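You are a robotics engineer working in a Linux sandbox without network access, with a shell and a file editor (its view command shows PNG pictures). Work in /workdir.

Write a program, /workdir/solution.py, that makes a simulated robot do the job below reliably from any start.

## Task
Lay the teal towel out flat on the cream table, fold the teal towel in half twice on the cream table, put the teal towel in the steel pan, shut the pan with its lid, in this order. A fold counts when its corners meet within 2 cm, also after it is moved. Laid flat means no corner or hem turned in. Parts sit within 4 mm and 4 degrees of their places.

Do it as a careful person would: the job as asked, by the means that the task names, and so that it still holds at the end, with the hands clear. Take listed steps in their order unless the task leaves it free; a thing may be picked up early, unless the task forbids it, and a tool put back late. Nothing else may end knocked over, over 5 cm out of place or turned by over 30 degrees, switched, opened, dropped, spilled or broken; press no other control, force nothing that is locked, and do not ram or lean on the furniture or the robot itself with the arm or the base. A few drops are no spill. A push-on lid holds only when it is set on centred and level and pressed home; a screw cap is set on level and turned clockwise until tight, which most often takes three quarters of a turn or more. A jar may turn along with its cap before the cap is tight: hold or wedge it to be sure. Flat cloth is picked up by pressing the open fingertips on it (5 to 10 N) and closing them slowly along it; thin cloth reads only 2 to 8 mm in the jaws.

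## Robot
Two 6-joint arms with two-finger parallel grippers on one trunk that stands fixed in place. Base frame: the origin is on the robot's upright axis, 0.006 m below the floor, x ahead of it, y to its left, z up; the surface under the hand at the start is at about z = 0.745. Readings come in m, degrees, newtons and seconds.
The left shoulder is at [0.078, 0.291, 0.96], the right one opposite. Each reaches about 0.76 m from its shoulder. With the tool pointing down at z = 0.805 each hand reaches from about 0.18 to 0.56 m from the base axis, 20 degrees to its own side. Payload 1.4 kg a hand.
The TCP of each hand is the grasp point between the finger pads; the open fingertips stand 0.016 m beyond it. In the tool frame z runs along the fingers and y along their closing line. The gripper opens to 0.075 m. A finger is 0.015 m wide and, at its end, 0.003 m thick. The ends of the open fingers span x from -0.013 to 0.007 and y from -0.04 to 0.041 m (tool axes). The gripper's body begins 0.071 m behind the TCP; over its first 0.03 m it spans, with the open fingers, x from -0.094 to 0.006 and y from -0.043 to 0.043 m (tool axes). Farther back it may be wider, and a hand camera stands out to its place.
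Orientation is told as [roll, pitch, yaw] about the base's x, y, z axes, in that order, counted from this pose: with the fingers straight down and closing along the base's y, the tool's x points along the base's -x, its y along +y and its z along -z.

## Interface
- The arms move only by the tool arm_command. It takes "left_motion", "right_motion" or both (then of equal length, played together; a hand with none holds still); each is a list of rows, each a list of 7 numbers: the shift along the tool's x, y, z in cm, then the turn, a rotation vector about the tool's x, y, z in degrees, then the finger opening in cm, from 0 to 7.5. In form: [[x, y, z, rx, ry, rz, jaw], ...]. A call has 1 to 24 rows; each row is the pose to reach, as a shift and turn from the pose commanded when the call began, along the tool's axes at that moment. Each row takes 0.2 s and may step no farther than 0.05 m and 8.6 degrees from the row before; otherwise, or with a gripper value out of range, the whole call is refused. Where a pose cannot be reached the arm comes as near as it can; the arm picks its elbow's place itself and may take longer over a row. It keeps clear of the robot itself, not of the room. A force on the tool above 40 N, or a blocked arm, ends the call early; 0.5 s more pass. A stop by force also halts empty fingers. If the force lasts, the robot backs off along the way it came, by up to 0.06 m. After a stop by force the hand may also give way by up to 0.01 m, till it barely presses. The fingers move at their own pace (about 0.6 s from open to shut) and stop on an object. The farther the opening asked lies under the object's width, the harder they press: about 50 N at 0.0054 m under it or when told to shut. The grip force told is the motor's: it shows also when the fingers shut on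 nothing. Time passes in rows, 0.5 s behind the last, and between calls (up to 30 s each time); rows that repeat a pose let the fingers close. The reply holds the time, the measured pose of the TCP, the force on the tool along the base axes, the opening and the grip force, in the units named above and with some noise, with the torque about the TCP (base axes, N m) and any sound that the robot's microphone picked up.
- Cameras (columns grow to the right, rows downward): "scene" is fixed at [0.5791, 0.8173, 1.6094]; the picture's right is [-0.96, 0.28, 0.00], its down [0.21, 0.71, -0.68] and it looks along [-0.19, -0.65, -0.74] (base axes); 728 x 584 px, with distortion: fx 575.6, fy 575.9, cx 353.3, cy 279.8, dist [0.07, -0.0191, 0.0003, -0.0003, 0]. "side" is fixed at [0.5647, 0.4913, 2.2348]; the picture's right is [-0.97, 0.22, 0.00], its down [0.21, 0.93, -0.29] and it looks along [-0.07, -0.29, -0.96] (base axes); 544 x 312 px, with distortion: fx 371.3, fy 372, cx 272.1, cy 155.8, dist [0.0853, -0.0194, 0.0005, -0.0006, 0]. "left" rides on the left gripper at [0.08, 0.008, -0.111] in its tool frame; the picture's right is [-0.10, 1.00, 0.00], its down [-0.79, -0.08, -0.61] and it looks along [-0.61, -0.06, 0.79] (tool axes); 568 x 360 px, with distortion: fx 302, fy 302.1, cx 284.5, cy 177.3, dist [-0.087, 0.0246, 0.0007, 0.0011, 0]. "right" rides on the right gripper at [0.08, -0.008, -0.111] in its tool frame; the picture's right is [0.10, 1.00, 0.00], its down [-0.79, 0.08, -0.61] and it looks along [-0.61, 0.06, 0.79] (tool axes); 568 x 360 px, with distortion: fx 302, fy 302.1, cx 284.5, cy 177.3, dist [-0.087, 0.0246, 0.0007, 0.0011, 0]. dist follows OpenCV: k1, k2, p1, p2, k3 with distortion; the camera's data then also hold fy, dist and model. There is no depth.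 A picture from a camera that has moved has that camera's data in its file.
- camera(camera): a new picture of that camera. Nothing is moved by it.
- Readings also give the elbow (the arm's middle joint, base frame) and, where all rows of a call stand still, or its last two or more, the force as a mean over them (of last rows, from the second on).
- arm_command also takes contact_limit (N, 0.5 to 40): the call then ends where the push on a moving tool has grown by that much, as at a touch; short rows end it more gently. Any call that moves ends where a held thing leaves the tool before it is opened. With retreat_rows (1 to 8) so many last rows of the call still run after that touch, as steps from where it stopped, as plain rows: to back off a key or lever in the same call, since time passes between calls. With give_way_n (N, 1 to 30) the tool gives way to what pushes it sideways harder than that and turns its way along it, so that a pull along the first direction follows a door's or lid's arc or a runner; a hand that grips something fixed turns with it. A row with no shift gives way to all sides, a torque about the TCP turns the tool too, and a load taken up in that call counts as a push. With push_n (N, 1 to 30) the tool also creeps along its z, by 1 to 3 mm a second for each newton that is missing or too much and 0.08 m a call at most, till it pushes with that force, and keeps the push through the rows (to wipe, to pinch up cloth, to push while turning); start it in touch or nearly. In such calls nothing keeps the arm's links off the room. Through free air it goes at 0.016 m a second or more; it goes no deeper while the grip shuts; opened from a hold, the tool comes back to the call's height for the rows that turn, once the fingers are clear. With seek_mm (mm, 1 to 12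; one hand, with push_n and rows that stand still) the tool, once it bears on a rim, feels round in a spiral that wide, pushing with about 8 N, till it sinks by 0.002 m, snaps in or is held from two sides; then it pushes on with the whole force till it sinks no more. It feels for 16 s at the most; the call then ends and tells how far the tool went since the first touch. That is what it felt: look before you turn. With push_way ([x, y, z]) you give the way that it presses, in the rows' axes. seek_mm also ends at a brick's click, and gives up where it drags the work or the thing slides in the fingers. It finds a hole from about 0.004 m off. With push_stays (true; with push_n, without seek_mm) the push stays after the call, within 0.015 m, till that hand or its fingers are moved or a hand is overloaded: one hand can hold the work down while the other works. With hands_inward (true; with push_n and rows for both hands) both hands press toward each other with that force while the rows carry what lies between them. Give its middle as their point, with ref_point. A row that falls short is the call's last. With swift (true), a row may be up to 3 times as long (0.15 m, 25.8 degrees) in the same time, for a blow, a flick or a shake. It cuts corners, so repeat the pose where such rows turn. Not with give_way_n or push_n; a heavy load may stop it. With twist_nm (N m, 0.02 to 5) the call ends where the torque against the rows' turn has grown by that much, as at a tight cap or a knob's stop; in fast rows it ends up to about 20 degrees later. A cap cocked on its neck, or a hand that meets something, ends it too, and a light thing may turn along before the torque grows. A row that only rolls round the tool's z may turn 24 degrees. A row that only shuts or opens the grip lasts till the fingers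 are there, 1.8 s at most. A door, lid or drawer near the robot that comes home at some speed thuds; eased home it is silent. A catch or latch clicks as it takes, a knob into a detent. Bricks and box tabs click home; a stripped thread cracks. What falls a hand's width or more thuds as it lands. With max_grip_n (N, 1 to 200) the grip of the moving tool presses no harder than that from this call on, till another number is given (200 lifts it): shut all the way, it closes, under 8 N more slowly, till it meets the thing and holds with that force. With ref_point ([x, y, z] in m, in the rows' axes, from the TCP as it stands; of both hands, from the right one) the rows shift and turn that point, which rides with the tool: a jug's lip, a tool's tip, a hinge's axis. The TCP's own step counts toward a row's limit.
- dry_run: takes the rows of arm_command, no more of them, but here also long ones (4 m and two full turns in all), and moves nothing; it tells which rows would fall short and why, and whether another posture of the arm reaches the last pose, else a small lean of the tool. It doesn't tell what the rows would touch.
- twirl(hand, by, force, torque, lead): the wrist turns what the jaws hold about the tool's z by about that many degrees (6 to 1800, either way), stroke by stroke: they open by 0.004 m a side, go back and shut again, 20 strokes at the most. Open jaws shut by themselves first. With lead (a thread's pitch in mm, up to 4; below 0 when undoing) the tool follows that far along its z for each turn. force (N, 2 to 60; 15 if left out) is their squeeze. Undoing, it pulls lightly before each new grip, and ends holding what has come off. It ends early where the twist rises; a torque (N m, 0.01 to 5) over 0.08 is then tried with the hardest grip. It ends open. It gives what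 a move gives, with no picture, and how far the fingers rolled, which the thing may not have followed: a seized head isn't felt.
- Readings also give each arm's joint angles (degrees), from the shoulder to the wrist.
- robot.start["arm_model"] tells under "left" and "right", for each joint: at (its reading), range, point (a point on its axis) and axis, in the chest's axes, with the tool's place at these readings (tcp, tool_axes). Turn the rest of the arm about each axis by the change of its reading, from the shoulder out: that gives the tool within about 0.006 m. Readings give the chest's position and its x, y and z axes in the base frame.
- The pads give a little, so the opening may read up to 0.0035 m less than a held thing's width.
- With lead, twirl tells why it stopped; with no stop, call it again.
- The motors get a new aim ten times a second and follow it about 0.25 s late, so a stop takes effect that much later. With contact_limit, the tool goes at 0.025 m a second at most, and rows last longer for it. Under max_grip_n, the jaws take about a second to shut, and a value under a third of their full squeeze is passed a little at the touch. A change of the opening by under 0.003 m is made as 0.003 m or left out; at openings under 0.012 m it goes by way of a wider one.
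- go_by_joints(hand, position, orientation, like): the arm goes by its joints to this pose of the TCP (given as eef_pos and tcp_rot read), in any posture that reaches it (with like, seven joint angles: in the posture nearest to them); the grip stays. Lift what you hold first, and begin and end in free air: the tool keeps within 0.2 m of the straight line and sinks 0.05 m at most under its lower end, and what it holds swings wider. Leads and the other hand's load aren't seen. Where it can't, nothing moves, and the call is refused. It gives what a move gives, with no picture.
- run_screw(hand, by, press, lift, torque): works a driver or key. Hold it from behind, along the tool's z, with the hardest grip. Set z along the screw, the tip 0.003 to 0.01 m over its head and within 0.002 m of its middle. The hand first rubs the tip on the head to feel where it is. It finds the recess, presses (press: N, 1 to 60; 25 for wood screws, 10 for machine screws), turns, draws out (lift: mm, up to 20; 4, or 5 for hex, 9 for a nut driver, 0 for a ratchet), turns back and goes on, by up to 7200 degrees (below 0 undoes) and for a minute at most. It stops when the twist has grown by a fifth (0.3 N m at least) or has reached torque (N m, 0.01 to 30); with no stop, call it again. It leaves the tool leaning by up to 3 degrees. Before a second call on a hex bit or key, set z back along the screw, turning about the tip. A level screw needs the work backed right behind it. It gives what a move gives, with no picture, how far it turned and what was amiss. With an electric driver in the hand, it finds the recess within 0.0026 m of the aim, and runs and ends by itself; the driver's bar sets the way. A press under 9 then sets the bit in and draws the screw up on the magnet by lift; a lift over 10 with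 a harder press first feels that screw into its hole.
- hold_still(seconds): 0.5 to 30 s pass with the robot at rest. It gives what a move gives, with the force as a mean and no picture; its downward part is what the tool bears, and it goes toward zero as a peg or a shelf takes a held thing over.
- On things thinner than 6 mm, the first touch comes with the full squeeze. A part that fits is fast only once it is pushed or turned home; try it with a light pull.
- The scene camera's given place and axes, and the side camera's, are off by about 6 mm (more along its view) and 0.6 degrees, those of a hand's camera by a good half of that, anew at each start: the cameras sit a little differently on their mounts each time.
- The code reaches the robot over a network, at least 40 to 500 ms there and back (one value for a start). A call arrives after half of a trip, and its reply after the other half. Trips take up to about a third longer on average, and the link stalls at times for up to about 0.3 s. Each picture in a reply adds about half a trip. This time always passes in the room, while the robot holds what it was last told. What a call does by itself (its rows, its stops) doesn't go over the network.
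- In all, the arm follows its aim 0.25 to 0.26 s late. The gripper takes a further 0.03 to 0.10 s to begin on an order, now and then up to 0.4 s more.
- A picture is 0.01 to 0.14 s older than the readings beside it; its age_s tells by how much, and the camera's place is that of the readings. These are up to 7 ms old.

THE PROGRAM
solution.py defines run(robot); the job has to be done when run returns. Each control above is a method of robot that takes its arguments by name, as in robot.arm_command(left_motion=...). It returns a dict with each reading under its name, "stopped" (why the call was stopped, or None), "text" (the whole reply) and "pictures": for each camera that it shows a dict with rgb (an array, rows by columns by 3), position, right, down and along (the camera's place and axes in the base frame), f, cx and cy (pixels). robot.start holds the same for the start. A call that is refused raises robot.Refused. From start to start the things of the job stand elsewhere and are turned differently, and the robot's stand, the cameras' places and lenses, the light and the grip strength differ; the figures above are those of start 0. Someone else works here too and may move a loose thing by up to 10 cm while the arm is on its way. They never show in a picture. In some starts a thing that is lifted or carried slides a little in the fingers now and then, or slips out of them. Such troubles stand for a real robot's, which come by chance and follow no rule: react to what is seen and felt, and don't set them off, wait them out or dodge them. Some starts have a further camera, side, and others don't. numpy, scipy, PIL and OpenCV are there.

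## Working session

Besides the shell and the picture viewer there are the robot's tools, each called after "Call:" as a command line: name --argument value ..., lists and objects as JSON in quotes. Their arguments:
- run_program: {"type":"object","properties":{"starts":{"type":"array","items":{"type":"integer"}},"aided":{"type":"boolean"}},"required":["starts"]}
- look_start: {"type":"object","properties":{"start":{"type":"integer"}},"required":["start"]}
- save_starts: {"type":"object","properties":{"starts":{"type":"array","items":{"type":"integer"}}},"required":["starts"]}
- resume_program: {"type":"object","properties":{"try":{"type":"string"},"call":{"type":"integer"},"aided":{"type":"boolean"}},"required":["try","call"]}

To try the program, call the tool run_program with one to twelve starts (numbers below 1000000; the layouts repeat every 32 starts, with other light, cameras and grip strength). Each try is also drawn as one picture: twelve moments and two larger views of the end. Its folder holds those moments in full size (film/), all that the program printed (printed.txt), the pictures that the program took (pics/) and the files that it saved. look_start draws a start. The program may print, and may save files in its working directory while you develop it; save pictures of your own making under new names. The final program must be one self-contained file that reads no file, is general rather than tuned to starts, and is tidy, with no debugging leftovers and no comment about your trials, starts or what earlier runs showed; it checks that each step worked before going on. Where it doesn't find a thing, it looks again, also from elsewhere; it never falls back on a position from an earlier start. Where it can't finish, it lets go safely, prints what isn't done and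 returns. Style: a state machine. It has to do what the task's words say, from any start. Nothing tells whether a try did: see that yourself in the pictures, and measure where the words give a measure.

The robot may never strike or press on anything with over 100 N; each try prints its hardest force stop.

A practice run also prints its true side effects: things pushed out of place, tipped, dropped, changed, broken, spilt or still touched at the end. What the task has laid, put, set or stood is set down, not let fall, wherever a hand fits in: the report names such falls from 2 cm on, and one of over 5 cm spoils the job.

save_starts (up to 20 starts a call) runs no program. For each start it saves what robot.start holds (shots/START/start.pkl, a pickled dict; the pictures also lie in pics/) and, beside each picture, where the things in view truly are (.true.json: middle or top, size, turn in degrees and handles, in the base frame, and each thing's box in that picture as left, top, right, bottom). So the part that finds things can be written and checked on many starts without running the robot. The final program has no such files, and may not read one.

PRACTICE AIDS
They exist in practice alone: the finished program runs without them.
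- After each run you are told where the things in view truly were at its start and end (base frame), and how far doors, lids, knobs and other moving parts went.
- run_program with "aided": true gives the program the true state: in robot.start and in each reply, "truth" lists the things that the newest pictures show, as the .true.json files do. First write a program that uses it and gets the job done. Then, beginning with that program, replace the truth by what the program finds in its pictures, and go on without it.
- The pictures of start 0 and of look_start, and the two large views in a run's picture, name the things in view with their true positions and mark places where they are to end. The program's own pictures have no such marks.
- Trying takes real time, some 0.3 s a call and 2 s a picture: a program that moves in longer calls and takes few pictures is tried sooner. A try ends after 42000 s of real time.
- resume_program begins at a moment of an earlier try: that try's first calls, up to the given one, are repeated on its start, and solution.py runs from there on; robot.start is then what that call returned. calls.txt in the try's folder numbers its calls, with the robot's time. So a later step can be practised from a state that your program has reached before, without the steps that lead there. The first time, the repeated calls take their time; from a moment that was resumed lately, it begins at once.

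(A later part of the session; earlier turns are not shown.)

```bash
cd /workdir && for f in dev/build.sh dev/harness.py dev/exp_lib.py dev/exp_lib2.py dev/exp_b.py dev/exp_c.py dev/exp_d.py dev/exp_e.py dev/exp_f.py dev/load.py dev/show.py dev/last.sh dev/state.sh dev/t6.py dev/t4.py; do echo "=== $f"; cat $f; done
```

```text
=== dev/build.sh
#!/bin/bash
cd /workdir; cat src/*.py > solution.py
if [ -n "$1" ]; then cat dev/harness.py "$@" >> solution.py; fi
python3 -m py_compile solution.py && echo built
=== dev/harness.py


# ======== development harness (not part of the final program)
import pickle as _pk, sys as _sys, time as _time, traceback as _tb
np.set_printoptions(precision=3, suppress=True, linewidth=220)
TRUTH = {}
class Logged:
    def __init__(s, robot):
        s.r = robot; s.start = robot.start; s.Refused = robot.Refused; s.n = 0; s.t = 0
        s.f = open('calls.pkl', 'wb'); s.keep('start', {}, robot.start)
    def keep(s, name, kw, r):
        for x in r.get('truth') or []: TRUTH[x['name'].split()[-1]] = x
        s.t = r.get('t', s.t)
        c = dict(r); c['pictures'] = {k: dict(v, rgb=cv2.imencode('.png', v['rgb'])[1]) for k, v in r.get('pictures', {}).items()}
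        _pk.dump((name, kw, c), s.f); s.f.flush()
        if r.get('stopped') and 'as was asked' not in r['stopped']: print('   STOP', s.n, r['stopped'][:200])
        for k in r:
            if any(w in k for w in ('sound', 'short', 'heard', 'note')): print('   NOTE', s.n, k, r[k])
    def __getattr__(s, name):
        def call(**kw):
            s.n += 1; r = getattr(s.r, name)(**kw); s.keep(name, kw, r); return r
        return call
def logged(fn):
    def go(robot):
        global ROBOT
        out = _sys.stdout; _sys.stdout = open('log.txt', 'w', buffering=1); t0 = _time.time()
        try:
            ROBOT = Logged(robot); fn(ROBOT)
        except Exception:
            _tb.print_exc(file=_sys.stdout); out.write(_tb.format_exc()[-300:])
        finally:
            print('real', round(_time.time() - t0), 'cpu', round(_time.process_time())); _sys.stdout = out
    return go
=== dev/exp_lib.py

def setup(robot):
    import os
    f=f'/workdir/dev/state_{STATE}.pkl' if 'STATE' in globals() else None
    if robot.start.get('t',1)>0:
        cal,lenses,places,z=_pk.loads(STATE)
        b=Body.__new__(Body);b.robot=robot;b.wait(.5);b.aim={h:b.read_pose(h) for h in HANDS};b.jaw={h:min(.075,b.opening(h)) for h in HANDS}
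        b.lenses={n:Picture(n,dict(d,rgb=np.zeros((2,2,3)))) for n,d in lenses.items()}
        b.calibration=Calibration({h:Pose(*m) for h,m in cal[0].items()});b.calibration.joint_errors,b.calibration.arm_shifts,b.calibration.mount_errors=cal[1:]
        sc=Scene(b);sc.places={n:Pose(*p) for n,p in places.items()};sc.table_z=z
        return b,sc
    b=Body(robot);sc=Scene(b);sc.calibrate();c=b.calibration
    _pk.dump((({h:(m.p,m.axes) for h,m in c.mounts.items()},c.joint_errors,c.arm_shifts,c.mount_errors),{n:{k:v for k,v in d.items() if k!='rgb'} for n,d in robot.start['pictures'].items()},{n:(p.p,p.axes) for n,p in sc.places.items()},sc.table_z),open('state.pkl','wb'))
    print('calls',robot.n,'z err',round(1000*(sc.table_z-TRUTH['table']['top'][2]),1),*[f"{n} {((x.p[:2]-TRUTH[n]['centre'][:2])*1000).round(1)} {wrap(x.yaw/DEG-TRUTH[n]['yaw'],180):.1f}" for n,x in sc.places.items()],*[f'{a}{m}' for a,m in sc.misfits])
    return b,sc
def corners(): return np.array(TRUTH['towel']['own_corners'])
def tell(b,sc,tag,hands=()):
    print(ROBOT.n,ROBOT.t,tag,*[f"{h[0]} {((b.pose(h).p-UP*sc.table_z)*1000).round().astype(int)} F{b.readings[h+'_wrist_force']} o{b.opening(h)*1000:.1f} g{b.readings[h+'_gripper_force']}" for h in hands],((corners()-UP*sc.table_z)*1000).round().astype(int).tolist(),TRUTH['towel']['lies_open'])

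def stretch(b,sc,H,most):
    for k in range(14):
        tips={h:b.aimed_pose(h).to_base(TIP) for h in HANDS};span=length(tips['left']-tips['right']);real=length(b.tip('left')-b.tip('right'))
        print('   span',round(span*1000),round(real*1000),[b.readings[h+'_wrist_force'][1] for h in HANDS],[b.opening(h) for h in HANDS])
        if span-real>.02 or span>most:break
        u=unit(tips['left']-tips['right']);b.play({h:[(b.aimed_pose(h).shifted(u*SIDE[h]*.006),None)] for h in HANDS})
    return real
def begin(robot):
    global b,sc,z,H,site,S,area,mid
    b,sc=setup(robot);z=sc.table_z;mid=(sc.places['lid'].p[1]+sc.places['pan'].p[1])/2;H=Hands(b,sc)
    site=level_pose([.42,mid],z,0);S=site.to_base
    area=at_height(plan_grid((.42,mid),0,.28,.07).reshape(-1,2),z)
def arc(a,c,top,end,n=6):
    t=np.linspace(0,np.pi,n+1)[1:,None]
    return np.c_[a[:2]+(c[:2]-a[:2])*(1-np.cos(t))/2,z+end+(top-end)*np.sin(t)]
def pinch_at(h,spot,yaw,jaw=.045,tilt=0,up=.02,lean=None):
    g=tip_pose(at_height(spot,z),tool_axes(yaw*DEG,tilt*DEG*heading(yaw*DEG) if lean is None else np.array(lean)*DEG));H.hover(h,g);H.press(h,g,jaw);b.look(h);H.shut(h);H.ease_off(h,up,0);b.look(h);tell(b,sc,'pinched',[h])
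def quad():
    O=Outline([b.look('scene')],z+CLOTH,site.p,.5)
    return {(i,j):O.tip(unit(np.array([i,j])))[0] for i in(-1,1) for j in(-1,1)}
def edge_pose(point,out,tilt,jaw,yaw):
    axes=tool_axes(yaw,-out*tilt*DEG);side=np.sign(axes[:2,1]@out)
    return Pose(np.array(point)-axes@(TIP+[0,side*(jaw/2+.003),0]),axes)
def edge_grip(h,edge,out,yaw,tilt,steps,push=8,look=True):
    P=lambda d,j:edge_pose(at_height(edge-out*d,z),out,tilt,j,yaw)
    g=P(*steps[0]);H.PINCH_PUSH=push;b.travel({h:posture_for(h,g.shifted(UP*.06))},steps[0][1]);H.press(h,g,steps[0][1])
    if look:b.look(h)
    tell(b,sc,'pressed',[h]);print('   finger z',(b.pose(h).p-g.p)*1000)
    rows=[(P(d,j),j) for a,c in zip(steps,steps[1:]) for d,j in np.linspace(a,c,11)[1:]]
    if not b.play({h:rows+[(None,0)]*3},push_n=push,push_way=(-g.axes[2]).tolist(),max_grip_n=40):H.shut(h)
    return rows[-1][0]
def fold(hands,out,yaws,steps,speed=.5):
    # steps: per hand list of (xy, height, tilt)
    paths={h:[] for h in hands}
    for h in hands:
        K=np.array([np.r_[xy,hh,t] for xy,hh,t in steps[h]]);K=np.vstack([np.linspace(a,c,4)[1:] for a,c in zip(K,K[1:])])
        paths[h]=[(tip_pose(at_height(k[:2],z+k[2]),tool_axes(yaws[h],-out*k[3]*DEG)),None) for k in K]
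        bad=[i for i,(p,_) in enumerate(paths[h]) if not posture_is_free(h,posture_for(h,p),0)]
        if bad:print('not free',h,bad)
    return b.move(paths,speed)
def release(hands,out,jaw=.02,back=.04):
    P={}
    for h in hands:
        p=b.aimed_pose(h);y=p.axes[:,1]*np.sign(p.axes[2,1]);p=p.shifted(y*jaw/2)
        P[h]=[(p,jaw),(None,jaw),(p.shifted(at_height(out*back,0)),jaw),(p.shifted(at_height(out*back,.07)),jaw)]
    b.move(P,.25)
def light_grip(h,edge,out,yaw,tilt,steps,deep=.006):
    P=lambda d,j:edge_pose(at_height(edge-out*d,z-deep),out,tilt,j,yaw)
    g=P(*steps[0]);j=steps[0][1];b.travel({h:posture_for(h,g.shifted(UP*.07))},j);b.move({h:[(g.shifted(UP*.025),j)]});b.play({h:[(g,j)]},.2)
    print('   finger z',(b.pose(h).p-g.p-UP*deep)*1000)
    for a,c in zip(steps,steps[1:]):
        rows=[(P(d,j),j) for d,j in np.linspace(a,c,9)[1:]];b.play({h:rows+[(None,None)]},max_grip_n=40);tell(b,sc,'slid',[h]);print('   finger z',(b.pose(h).p-rows[-1][0].p-UP*deep)*1000);b.look(h)
    b.move({h:[(rows[-1][0].shifted(UP*.03),0)]},.4)
    return rows[-1][0]

def fold1(x_open=.26,ymid=None):
    Q=quad()
    for h in HANDS:
        s=int(SIDE[h]);H.pinch_middle(h,Q[-1,s],Q[1,s],-.004);tell(b,sc,'pinched',[h])
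    span=length(b.tip('left')-b.tip('right'))
    def both(*steps): return {h:np.array([[x_open+x,(mid if ymid is None else ymid)+SIDE[h]*span/2,z+zz] for x,zz in steps]) for h in HANDS}
    H.carry(both((.12,.12),(.02,.2)),.5,{h:-SIDE[h]*np.pi/2 for h in HANDS});span=H.tighten(.46)-.008;tell(b,sc,'hang',HANDS)
    H.carry(both((-.02,.15),(.02,.1),(.09,.04),(.13,.012)),.4);[b.look(h) for h in HANDS];tell(b,sc,'down',HANDS)
    H.let_go({h:np.array([0,SIDE[h]*.01,.1]) for h in HANDS});[b.look(h) for h in HANDS]
    sc.clear_view(area);Q=quad();tell(b,sc,'laid')
    return Q
def fold2(Q,h='left',tilt=45,drag=.16):
    s=int(SIDE[h]);o=OTHER[h];out=unit(Q[-1,s]-Q[-1,-s]);v=-s*leftward(out);yaw=bearing(v);A=.06
    O=H.hover(h,tip_pose(at_height(Q[-1,s]+v*A,z),tool_axes(yaw)));c=O.corner(out-v,Q[-1,s]);e=O.edge(out,c+v*A);print('corner',c,e)
    H.take_end(h,e,out,yaw);b.look(h);tell(b,sc,'up',[h])
    def go(steps,speed=.5):
        K=refined(np.array([np.r_[xy,hh,t] for xy,hh,t in steps]));H.guide({h:[tip_pose(at_height(k[:2],z+k[2]),tool_axes(yaw,-out*k[3]*DEG)) for k in K]},speed)
    a=b.tip(h)[:2];top=(a+out*.07,.21,0);go([(a,.025,12),(a+out*.02,.03,12)]);b.look('scene');tell(b,sc,'pulled',[h])
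    go([(a+out*.02,.03,12),(a+out*.04,.11,12),top]);b.look('scene');tell(b,sc,'high',[h])
    k=np.argsort(corners()[:,2])[:2];f=corners()[k,:2].mean(0)+v*A+out*.024
    go([top,(f+out*.12,.14,-.4*tilt),(f+out*.04,.07,-.8*tilt),(f+out*.005,.035,-tilt),(f,.02,-tilt)],.4);b.look(h);tell(b,sc,'down',[h]);release([h],-out,.025,.035);b.look(h)
    sc.clear_view(area);Q=quad();tell(b,sc,'laid')
    return Q
=== dev/exp_lib2.py
def scoop(h,e,out,yaw,tilt,steps,push=6):
    axes=tool_axes(yaw,-tilt*DEG*out);P=lambda d,j:finger_pose(at_height(e-out*d,z),axes,out,j)
    g=P(*steps[0]);j=steps[0][1];b.travel({h:posture_for(h,g.shifted(UP*.06))},j);b.sink(h,g,j)
    opt=dict(push_n=push,push_way=(-g.axes[2]).tolist(),max_grip_n=40)
    b.play({h:[(None,j)]*4},**opt);b.look(h)
    for a,c in zip(steps,steps[1:]):
        s=b.aimed_pose(h);b.play({h:[(s.shifted(P(d,j).p-P(*a).p),j) for d,j in np.linspace(a,c,9)[1:]]},**opt);b.look(h);tell(b,sc,'step',[h])
    H.ease_off(h,P(*steps[-1]).p[2]+.025);b.look(h);tell(b,sc,'up',[h])
def go(h,yaw,out,steps,speed=.5,jaw=None):
    K=refined(np.array([np.r_[xy,hh,t] for xy,hh,t in steps]));b.move({h:[(tip_pose(at_height(k[:2],z+k[2]),tool_axes(yaw,-out*k[3]*DEG)),jaw) for k in K]},speed)
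def rel(tag):
    c=corners()[[1,2,3,0]];d=length(c[:,None,:2]-c[None,:,:2]).max();print('   ##',ROBOT.n,tag,((c-np.r_[c[:,:2].mean(0),z])*1000).round().astype(int).tolist(),'gap',round(d*1000))
def goy(h,steps,speed=.5):
    K=refined(np.array([np.r_[xy,hh,t,y] for xy,hh,t,y in steps]));b.move({h:[(tip_pose(at_height(k[:2],z+k[2]),tool_axes(k[4]*DEG,leftward(heading(k[4]*DEG))*k[3]*DEG)),None) for k in K]},speed)
def to_pan(h,tilt):
    a=b.tip(h)[:2];c=np.array(TRUTH['pan']['centre'][:2]);Y=-92;out=-leftward(heading(Y*DEG));c=c+heading(Y*DEG)*.02
    goy(h,[(a,.025,tilt,0),(a-[0,.02],.12,tilt*.8,0),(a-[0,.08],.25,15,0),(c-out*.05,.28,0,Y)]);b.look(h);tell(b,sc,'hang',[h])
    goy(h,[(c-out*.05,.28,0,Y),(c-out*.13,.20,0,Y),(c-out*.07,.15,0,Y),(c-out*.0,.08,10,Y),(c+out*.055,.016,20,Y)]);b.look(h);tell(b,sc,'down',[h])
    b.move({h:[(b.aimed_pose(h).shifted(at_height(-out*.008,.007)),.04),(None,.04),(b.aimed_pose(h).shifted(at_height(out*.012,.007)),.04),(b.aimed_pose(h).shifted(at_height(out*.04,.06)),.04)]},.25);b.look(h);tell(b,sc,'laid')
    H.carry({h:[b.tip(h)+UP*.08]})
    c=corners()[:,:2];k=np.array([c[:,0].min(),c[:,1].min()])
    for o,v,yaw,half in ():
        P=lambda d,up:tip_pose(at_height(k+v*.018+o*(half-d),z+.004+up),tool_axes(yaw))
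        b.travel({h:posture_for(h,P(-.008,.08))},0.);b.sink(h,P(-.008,.002),0.);b.play({h:[(P(.012,.002),0.),(P(-.008,.002),0.)]},.15);b.move({h:[(P(-.008,.08),0.)]});b.look(h);rel('pat')
    sc.view(h,k,.25)
=== dev/exp_b.py

def stretch(b,sc,H,most):
    for k in range(14):
        tips={h:b.aimed_pose(h).to_base(TIP) for h in HANDS};span=length(tips['left']-tips['right']);real=length(b.tip('left')-b.tip('right'))
        print('   span',round(span*1000),round(real*1000),[b.readings[h+'_wrist_force'][1] for h in HANDS],[b.opening(h) for h in HANDS])
        if span-real>.02 or span>most:break
        u=unit(tips['left']-tips['right']);b.play({h:[(b.aimed_pose(h).shifted(u*SIDE[h]*.006),None)] for h in HANDS})
    return real
@logged
def run(robot):
    b,sc=setup(robot);z=sc.table_z;mid=(sc.places['lid'].p[1]+sc.places['pan'].p[1])/2;H=Hands(b,sc)
    site=level_pose([.42,mid],z,0);S=site.to_base
    area=at_height(plan_grid((.42,mid),0,.28,.07).reshape(-1,2),z)
    sc.clear_view(area);O=Outline([b.look('scene')],z+.02,site.p,.5)
    c=O.cells.mean(0);h='left' if c[1]>0 else 'right'
    spot=c+.05*unit(SHOULDER[h][:2]-c);g=H.grip_pose(h,spot,bearing(SHOULDER[h][:2]-c)+np.pi/2);H.hover(h,g);H.press(h,g,.045);H.shut(h);H.ease_off(h,.04,0);tell(b,sc,'first',[h])
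    for it in range(5):
        s=SIDE[h];o=OTHER[h]
        H.carry({h:[b.tip(h)+UP*.08,S([-.04,-s*.05,.57])]},yaws={h:-s*.8});b.wait(1);p=b.look('scene');tell(b,sc,'hang',[h])
        k=corners()[:,2].argmin();L=b.tip(h)[2]-corners()[k,2];print('L',L)
        H.carry({h:S([[-.04,-s*.17,L+.02],[-.04,-s*.04,L-.05],[-.04,s*.10,L-.14],[-.04,s*.20,max(L-.2,.08)]])});p=b.look('scene');tell(b,sc,'dragged',[h])
        q=sc.view(o,S([-.04,-s*.09,0]),.33)
        tip,out=Outline([p,q],z+.004,site.p,.4).tip(np.array([0,-s]));print('tip',tip,out)
        H.pinch_tip(o,tip,out);tell(b,sc,'pinched',[o])
        if L>.46:break
        H.carry({o:S([[-.04,-s*.03,.36]]),h:S([[-.04,s*.15,.36-.45*L]])},yaws={h:-s*.8,o:s*.8})
        H.let_go([h],{h:np.array([0,s*.09,.03])});b.travel({h:rest_posture(h,10*DEG)},.075);h=o
    def both(*steps): return {h:S([[x,SIDE[h]*span/2,zz] for x,zz,span in steps]) for h in HANDS}
    H.carry(both((-.06,.33,.38),(-.12,.3,.42)),yaws={h:-SIDE[h]*1.2 for h in HANDS});span=stretch(b,sc,H,.54);b.look('scene');tell(b,sc,'diag',HANDS)
    H.carry(both((-.13,.25,span),(-.03,.18,span),(.15,.035,span)),yaws={h:-SIDE[h]*1.2 for h in HANDS});b.look('scene');tell(b,sc,'down',HANDS)
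    o='right' if mid<0 else 'left';s=SIDE[o];H.let_go([o],{o:np.array([0,s*.03,.1])})
    q=sc.view(o,S([-.09,s*.1,0]),.33);p=b.look('scene')
    tip,out=Outline([p,q],z+.004,site.p,.4).tip(unit(np.array([-1,s*.3])),S([-.1,s*.12,0]),.12);print('tip',tip,out)
    H.pinch_tip(o,tip,out);tell(b,sc,'pinched',[o])
    H.carry(both((0,.2,.33),(-.12,.34,.35)),yaws={h:-SIDE[h]*1.2 for h in HANDS});span=stretch(b,sc,H,.47);b.look('scene');tell(b,sc,'edge',HANDS)
    H.carry(both((-.16,.30,span),(-.06,.22,span),(.14,.025,span)),yaws={h:-SIDE[h]*1.5 for h in HANDS});b.look('scene');tell(b,sc,'down',HANDS)
    H.let_go(HANDS,{h:np.array([0,SIDE[h]*.02,.1]) for h in HANDS})
    sc.clear_view(area);b.look('scene');tell(b,sc,'laid')
=== dev/exp_c.py

def fold1(x_crease=.27,ymid=None):
    Q=quad()
    for h in HANDS:
        s=int(SIDE[h]);H.pinch_middle(h,Q[-1,s],Q[1,s],.004);tell(b,sc,'pinched',[h])
    span=length(b.tip('left')-b.tip('right'))
    def both(*steps): return {h:np.array([[x_crease+x,(mid if ymid is None else ymid)+SIDE[h]*span/2,z+zz] for x,zz in steps]) for h in HANDS}
    H.carry(both((.17,.12),(.22,.2)),.5,{h:-SIDE[h]*np.pi/2 for h in HANDS});span=H.tighten(.46)-.008;b.look('scene');tell(b,sc,'hang',HANDS)
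    H.carry(both((.26,.14),(.19,.115),(.12,.08),(.05,.04),(0,.012)),.4);[b.look(h) for h in HANDS];tell(b,sc,'down',HANDS)
    H.let_go({h:np.array([0,SIDE[h]*.01,.1]) for h in HANDS});[b.look(h) for h in HANDS]
    sc.clear_view(area);Q=quad();tell(b,sc,'laid')
    return Q
def fold2(Q,h='left',tilt=30,drag=.16):
    s=int(SIDE[h]);o=OTHER[h];out=unit(Q[1,s]-Q[1,-s]);v=s*leftward(out);yaw=bearing(-v);A=.06
    O=H.hover(h,tip_pose(at_height(Q[1,s]+v*A,z),tool_axes(yaw)));c=O.corner(out-v,Q[1,s]);e=O.edge(out,c+v*A);print('corner',c,e)
    H.take_end(h,e,out,yaw);b.look(h);tell(b,sc,'up',[h])
    def go(steps,speed=.5):
        K=refined(np.array([np.r_[xy,hh,t] for xy,hh,t in steps]));H.guide({h:[tip_pose(at_height(k[:2],z+k[2]),tool_axes(yaw,-out*k[3]*DEG)) for k in K]},speed)
    a=b.tip(h)[:2];top=(a+out*.09,.21,0);go([(a,.025,12),(a+out*.02,.03,12)])
    go([(a+out*.02,.03,12),(a+out*.04,.11,12),top]);b.look('scene');b.look(h);tell(b,sc,'high',[h])
    k=np.argsort(corners()[:,2])[:2];f=corners()[k,:2].mean(0)+v*A+out*.024
    go([top,(f+out*.12,.14,-.4*tilt),(f+out*.04,.07,-.8*tilt)],.4);b.look(h);go([(f+out*.04,.07,-.8*tilt),(f+out*.005,.035,-tilt),(f,.02,-tilt)],.4);b.look(h);tell(b,sc,'down',[h]);release([h],-out,.025,.035);b.look(h)
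    sc.clear_view(area);Q=quad();tell(b,sc,'laid')
    return Q
@logged
def run(robot):
    begin(robot);fold2(fold1())
=== dev/exp_d.py
def fold2(Q,h='left',tilt=20):
    s=int(SIDE[h]);o=OTHER[h];out=unit(Q[1,s]-Q[1,-s]);v=s*leftward(out);yaw=bearing(-v);A=.05
    O=H.hover(h,tip_pose(at_height(Q[1,s]+v*A,z),tool_axes(yaw)));c=O.corner(out-v,Q[1,s]);e=O.edge(out,c+v*A);c0=corners()
    scoop(h,e,out,yaw,*VAR)
    G=lambda steps,speed=.5:go(h,yaw,out,steps,speed)
    a=b.tip(h)[:2];top=(a+out*.12,.21,0)
    G([(a,.025,28),(a+out*.04,.02,28)]);b.look('scene');rel('pulled');depth=(e+(corners()-c0)[1,:2]-b.tip(h)[:2])@out;print('depth',depth,b.tip(h)[2]-z)
    G([(a+out*.04,.02,28),(a+out*.06,.11,15),top]);b.look('scene');b.look(h);print(b.opening(h),corners()[[0,3]]-b.tip(h))
    k=np.argsort(corners()[:,2])[:2];f=corners()[k,:2].mean(0)+v*A+out*depth
    G([top,(f+out*.12,.14,-.4*tilt),(f+out*.04,.07,-.8*tilt),(f+out*.005,.035,-tilt),(f,.02,-tilt)],.4);b.look(h)
    p=b.aimed_pose(h).shifted(at_height(-out*.02,0));b.move({h:[(p,.045),(None,.045)]},.25)
    G([(f-out*.02,.02,-tilt),(f-out*.05,.024,-8)],.25);H.carry({h:[b.tip(h)+UP*.08]});b.look(h)
    sc.clear_view(area);Q=quad();rel('laid')
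    return Q
@logged
def run(robot):
    global tell
    tell=lambda b,sc,tag,hs=():rel(tag+str([b.opening(h) for h in hs])) if tag!='step' else 0
    begin(robot);fold2(quad());h='right';scoop(h,corners()[1,:2]-[.046,0],np.array([0,-1.]),0,*VAR);to_pan(h,28)
=== dev/exp_e.py
def scoop(h,e,out,yaw,tilt,steps,push=6):
    axes=tool_axes(yaw,-tilt*DEG*out);P=lambda d,j:finger_pose(at_height(e-out*d,z),axes,out,j)
    g=P(*steps[0]);j=steps[0][1];b.travel({h:posture_for(h,g.shifted(UP*.06))},j);b.sink(h,g,j)
    opt=dict(push_n=push,push_way=(-g.axes[2]).tolist(),max_grip_n=40)
    b.play({h:[(None,j)]*4},**opt);b.look(h)
    for a,c in zip(steps,steps[1:]):
        s=b.aimed_pose(h);b.play({h:[(s.shifted(P(d,j).p-P(*a).p),j) for d,j in np.linspace(a,c,9)[1:]]},**opt);b.look(h);tell(b,sc,'step',[h])
    H.ease_off(h,P(*steps[-1]).p[2]+.025);b.look(h);tell(b,sc,'up',[h])
def go(h,yaw,out,steps,speed=.5,jaw=None):
    K=refined(np.array([np.r_[xy,hh,t] for xy,hh,t in steps]));b.move({h:[(tip_pose(at_height(k[:2],z+k[2]),tool_axes(yaw,-out*k[3]*DEG)),jaw) for k in K]},speed)
@logged
def run(robot):
    begin(robot);h='right';out=np.array([0,-1.]);e=np.array([.37,.048]);tilt,steps=VAR
    scoop(h,e,out,0,tilt,steps);a=b.tip(h)[:2];c=np.array(TRUTH['pan']['centre'][:2])
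    go(h,0,out,[(a,.025,tilt),(a+out*.02,.12,tilt*.8),(a+out*.08,.24,15),(c-out*.16,.27,0)]);b.look('scene');tell(b,sc,'hang',[h])
    go(h,0,out,[(c-out*.16,.27,0),(c-out*.06,.29,0),(c-out*.10,.20,0),(c-out*.04,.15,0),(c+out*.04,.08,10),(c+out*.07,.025,10)]);b.look('scene');b.look(h);tell(b,sc,'down',[h])
    b.move({h:[(b.aimed_pose(h).shifted(at_height(out*.015,0)),.045),(None,.045)]},.25);b.look(h);H.carry({h:[b.tip(h)+UP*.12]});b.look(h)
    sc.view(h,c,.3);tell(b,sc,'laid')
=== dev/exp_f.py
def goy(h,steps,speed=.5):
    K=refined(np.array([np.r_[xy,hh,t,y] for xy,hh,t,y in steps]));b.move({h:[(tip_pose(at_height(k[:2],z+k[2]),tool_axes(k[4]*DEG,leftward(heading(k[4]*DEG))*k[3]*DEG)),None) for k in K]},speed)
def to_pan(h,tilt):
    a=b.tip(h)[:2];c=np.array(TRUTH['pan']['centre'][:2]);Y=-92;out=-leftward(heading(Y*DEG));c=c+heading(Y*DEG)*.02
    goy(h,[(a,.025,tilt,0),(a-[0,.02],.12,tilt*.8,0),(a-[0,.08],.25,15,0),(c-out*.05,.28,0,Y)]);b.look(h);tell(b,sc,'hang',[h])
    goy(h,[(c-out*.05,.28,0,Y),(c-out*.13,.20,0,Y),(c-out*.07,.15,0,Y),(c-out*.0,.08,10,Y),(c+out*.055,.016,20,Y)]);b.look(h);tell(b,sc,'down',[h])
    b.move({h:[(b.aimed_pose(h).shifted(at_height(-out*.008,.007)),.04),(None,.04),(b.aimed_pose(h).shifted(at_height(out*.012,.007)),.04),(b.aimed_pose(h).shifted(at_height(out*.04,.06)),.04)]},.25);b.look(h);tell(b,sc,'laid')
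    H.carry({h:[b.tip(h)+UP*.08]})
    c=corners()[:,:2];k=np.array([c[:,0].min(),c[:,1].min()])
    for o,v,yaw,half in ((out,np.array([0,1.]),Y*DEG,.004),):
        P=lambda d,up:tip_pose(at_height(k+v*.018+o*(half-d),z+.004+up),tool_axes(yaw))
        b.travel({h:posture_for(h,P(-.008,.08))},0.);b.sink(h,P(-.008,.002),0.);b.play({h:[(P(.012,.002),0.),(P(-.008,.002),0.)]},.15);b.move({h:[(P(-.008,.08),0.)]});b.look(h);rel('pat')
    sc.view(h,k,.25)
@logged
def run(robot):
    global tell
    tell=lambda b,sc,tag,hs=():rel(tag+str([b.opening(h) for h in hs])) if tag!='step' else 0
    begin(robot);h='right';out=np.array([0,-1.]);tilt,steps=VAR;b.look('scene');rel('start')
    scoop(h,corners()[1,:2]-[.046,0],out,0,tilt,steps);to_pan(h,tilt)
=== dev/load.py
import glob,pickle,json,sys,time
sys.path.insert(0,'/workdir/dev')
from mont import mont
for f in sorted(glob.glob('/workdir/src/*.py')): exec(compile(open(f).read(),f,'exec'))
np.set_printoptions(precision=3,suppress=True,linewidth=200)
SHOTS=sorted(int(f.split('/')[-1]) for f in glob.glob('/workdir/shots/*'))
def shot(s):
    d=pickle.load(open(f'/workdir/shots/{s}/start.pkl','rb'))
    t=json.load(open(f'/workdir/shots/{s}/pics/000_scene.true.json'))['things']
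    return d,{x['name'].split()[-1]:x for x in t}
def rpose(d,h): return Pose(np.array(d[h+'_eef_pos']),Rotation.from_euler('xyz',d[h+'_tcp_rot'],degrees=True).as_matrix()@TOOL_DOWN)
def calls(run):
    out=[]
    with open(f'/workdir/runs/{run}/calls.pkl','rb') as f:
        while True:
            try: out.append(pickle.load(f))
            except EOFError: return out
def decode(r):
    r=dict(r);r['pictures']={k:dict(v,rgb=cv2.imdecode(v['rgb'],1)) for k,v in r['pictures'].items()};return r
class Replay:
    class Refused(Exception):pass
    def __init__(s,run):
        s.c=calls(run);s.n=0;s.truth={};s.start=s.get(0)
    def get(s,n):
        r=decode(s.c[n][2])
        for x in r.get('truth') or []: s.truth[x['name'].split()[-1]]=x
        return r
    def __getattr__(s,name):
        def call(**kw):
            s.n+=1;assert s.c[s.n][0]==name,(s.n,name);return s.get(s.n)
        return call
def picture_at(R,b,n):
    k=n
    while 'left_eef_pos' not in R.c[k][2]:k-=1
    b.readings=R.c[k][2];R.n=n-1;p=b.look(R.c[n][1]['camera']);p.n=n;p.readings=b.readings;return p
=== dev/show.py
exec(open('/workdir/dev/load.py').read())
# usage: show.py cols w run:from-to[:cam] ...
ims=[]
for a in sys.argv[3:]:
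    a=a.split(':');C=calls(a[0].replace('_','_start'))
    for part in a[1].split(','):
        lo,hi=(part.split('-')*2)[:2]
        for n in range(int(lo),min(int(hi)+1,len(C))):
            for k,v in C[n][2]['pictures'].items():
                if len(a)>2 and k[0] not in a[2]:continue
                im=cv2.imdecode(v['rgb'],1)[...,::-1]
                if k=='scene' and len(a)>2 and 'z' in a[2]:
                    p=Picture(k,dict(v,rgb=im[...,::-1]));lab,m=ndimage.label(p.towel)
                    if m:
                        r,c=np.nonzero(lab==np.bincount(lab.ravel())[1:].argmax()+1);w=max(130,np.ptp(c)//2+15,int(np.ptp(r)*.63)+15);h=int(w*.8)
                        im=np.pad(im,((300,300),(300,300),(0,0)));y=(r.min()+r.max())//2+300;x=(c.min()+c.max())//2+300;im=im[y-h:y+h,x-w:x+w]
                if k!='scene' and len(a)>2 and 'c' in a[2]:im=im[10:270,122:447]
                ims.append((f'{a[0]} {n}',np.ascontiguousarray(im)))
mont(ims,'/workdir/dev/t.png',int(sys.argv[1]),int(sys.argv[2]))
=== dev/last.sh
#!/bin/bash
cd /workdir; r=$(ls runs | tail -1); echo $r; cut -c1-230 runs/$r/log.txt; python3 dev/show.py ${2:-5} ${3:-380} ${r/start/}:${1:-1-500}:${4:-lrsz}
=== dev/state.sh
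#!/bin/bash
python3 -c "print('STATE=',repr(open('/workdir/runs/$1/state.pkl','rb').read()))" > /workdir/dev/state.py
=== dev/t6.py
exec(open('/workdir/dev/load.py').read())
def canvas(T):
    im=np.full((210,330,3),40,np.uint8)
    P=lambda p:np.stack([165-200*np.asarray(p)[...,1],195-200*np.asarray(p)[...,0]],-1).astype(np.int32)
    t=T['table'];cv2.fillConvexPoly(im,P(rectangle(t['top'],t['yaw']*DEG,(.64,.35))),(200,190,150))
    for n,c in (('pan',(90,90,255)),('lid',(200,60,60))):cv2.polylines(im,[P(rectangle(T[n]['centre'],T[n]['yaw']*DEG,OUTER_HALF))],True,c,2)
    cv2.polylines(im,[P(rectangle((.04,0),0,(.12,.452)))],True,(0,0,0),1);cv2.polylines(im,[P(rectangle((.43,0),0,(.15,.225)))],True,(0,140,140),1)
    cv2.circle(im,P(T['towel']['centre']).tolist(),18,(0,140,140),-1)
    return im,P
if __name__=='__main__':mont([(str(s),canvas(shot(s)[1])[0]) for s in range(32)],'/workdir/dev/t.png',7,270)
=== dev/t4.py
exec(open('/workdir/dev/load.py').read())
C=calls(sys.argv[1].replace('_','_start'))
for n in range(int(sys.argv[2]),int(sys.argv[3])+1):
    name,kw,r=C[n]
    for h in HANDS:
        if h+'_motion' in kw: print(n,r['t'],h[0],len(kw[h+'_motion']),np.round(kw[h+'_motion'][-1],1).tolist(),r[h+'_eef_pos'],r[h+'_joint angles'],r[h+'_opening'],r[h+'_gripper_force'],r['stopped'] or '',[(k,r[k]) for k in r if k not in C[0][2] and 'mean' not in k and 'allow' not in k] or '')
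```

```bash
cd /workdir && ls runs | head -80; ls shots/0 shots/0/pics; cat shots/0/pics/*scene.true.json | head -120
```

```text
003_start1
004_start1
004_start18
004_start22
004_start8
005_start1
005_start14
005_start22
005_start25
005_start26
005_start9
006_start16
006_start26
006_start30
006_start6
007_start16
007_start26
007_start30
007_start6
008_start16
008_start26
008_start27
008_start6
009_start16
009_start26
009_start6
010_start16
011_start16
012_start16
013_start16
014_start16
015_start16
016_start16
017_start16
018_start16
019_start16
020_start16
021_start16
022_start16
023_start16
024_start16
025_start16
026_start16
027_start16
028_start16
029_start16
030_start16
031_start16
032_start16
033_start16
034_start16
shots/0:
pics
start.pkl

shots/0/pics:
000_left.json
000_left.png
000_left.true.json
000_right.json
000_right.png
000_right.true.json
000_scene.json
000_scene.png
000_scene.true.json
000_side.json
000_side.png
000_side.true.json
{"time_s": 0.0, "things": [{"name": "teal towel", "centre": [0.449, 0.132, 0.768], "corners": [[0.347, 0.104, 0.764], [0.522, 0.012, 0.752], [0.499, 0.223, 0.75], [0.363, 0.243, 0.763]], "top_z": 0.812, "own_corners": [[0.499, 0.223, 0.75], [0.488, 0.058, 0.748], [0.531, 0.117, 0.781], [0.306, 0.186, 0.748]], "lies_open": 0.26, "box": [273, 272, 403, 365]}, {"name": "cream table", "top": [0.546, 0.077, 0.745], "size": [1.28, 0.7], "yaw": -91.0}, {"name": "steel pan", "top": [0.512, -0.255, 0.749], "size": [0.214, 0.284], "yaw": 117.0}, {"name": "steel pan", "centre": [0.512, -0.255, 0.775], "size": [0.226, 0.296, 0.06], "yaw": 117.0, "tilt": 0, "foot_top_z": [0.745, 0.805], "box": [170, 136, 335, 256]}, {"name": "clear pan lid", "centre": [0.457, 0.4, 0.765], "size": [0.23, 0.3, 0.04], "yaw": -9.0, "tilt": 0, "foot_top_z": [0.745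, 0.785], "box": [282, 360, 452, 555]}]}
```

View /workdir/start0/pics/000_scene.png

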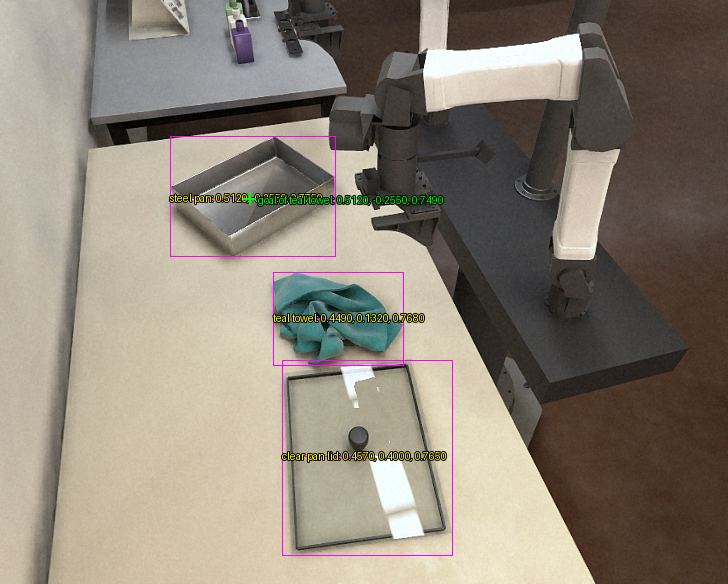

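```bash
cd /workdir && python3 dev/t6.py && cat dev/mont.py && cat runs/034_start16/log.txt | cut -c1-200 && cat runs/034_start16/printed.txt | head -20; ls runs/034_start16
```

```text
import sys,glob,cv2,numpy as np,os
def mont(files,out,cols=4,w=480):
    ims=[]
    for f in files:
        im=cv2.imread(f) if isinstance(f,str) else f[1]
        name=os.path.basename(f) if isinstance(f,str) else f[0]
        h=int(w*0.8);s=min(w/im.shape[1],h/im.shape[0])
        im=cv2.resize(im,None,fx=s,fy=s,interpolation=cv2.INTER_AREA if s<1 else cv2.INTER_CUBIC)[:h,:w]
        ims.append((im,name))
    H=max(i.shape[0] for i,_ in ims);W=max(i.shape[1] for i,_ in ims);T=[]
    for im,name in ims:
        c=np.zeros((H,W,3),np.uint8);c[:im.shape[0],:im.shape[1]]=im
        cv2.putText(c,name[:-4] if name.endswith(('.png','.jpg')) else name,(3,14),0,.5,(0,0,255),1,cv2.LINE_AA);T.append(c)
    while len(T)%cols:T.append(T[0]*0)
    cv2.imwrite(out,np.vstack([np.hstack(T[i:i+cols]) for i in range(0,len(T),cols)]))
if __name__=='__main__':
    mont(sys.argv[3:],'/workdir/dev/t.png',int(sys.argv[1]),int(sys.argv[2]))
   ## 15 up[0.0055] [[-5, -206, 2], [1, -209, 8], [4, 208, 45], [-1, 207, 33]] gap 416
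   ## 17 pulled [[2, -209, 2], [8, -211, 8], [-2, 210, 43], [-7, 209, 30]] gap 421
depth 0.031455662136579854 0.022780251744078606
0.0054 [[ 0.034  0.003  0.008]
 [ 0.039 -0.001  0.021]]
   ## 28 laid [[-2, 1, 2], [4, -2, 8], [1, -6, 13], [-3, 6, 21]] gap 13
   ## 39 up[0.0098] [[-9, -4, 5], [3, -5, 14], [4, 1, 25], [3, 7, 50]] gap 16
   ## 42 hang[0.008] [[-13, 9, 272], [-5, -5, 279], [7, -3, 289], [11, -1, 305]] gap 26
   ## 44 down[0.0079] [[-7, 13, 15], [0, -7, 14], [0, -3, 29], [7, -4, 50]] gap 22
   ## 46 laid[] [[-6, 13, 6], [9, -5, 9], [-1, -5, 13], [-3, -3, 20]] gap 23
real 169 cpu 1
calls.pkl
calls.txt
film
film.png
log.txt
pics
printed.txt
solution.py
```

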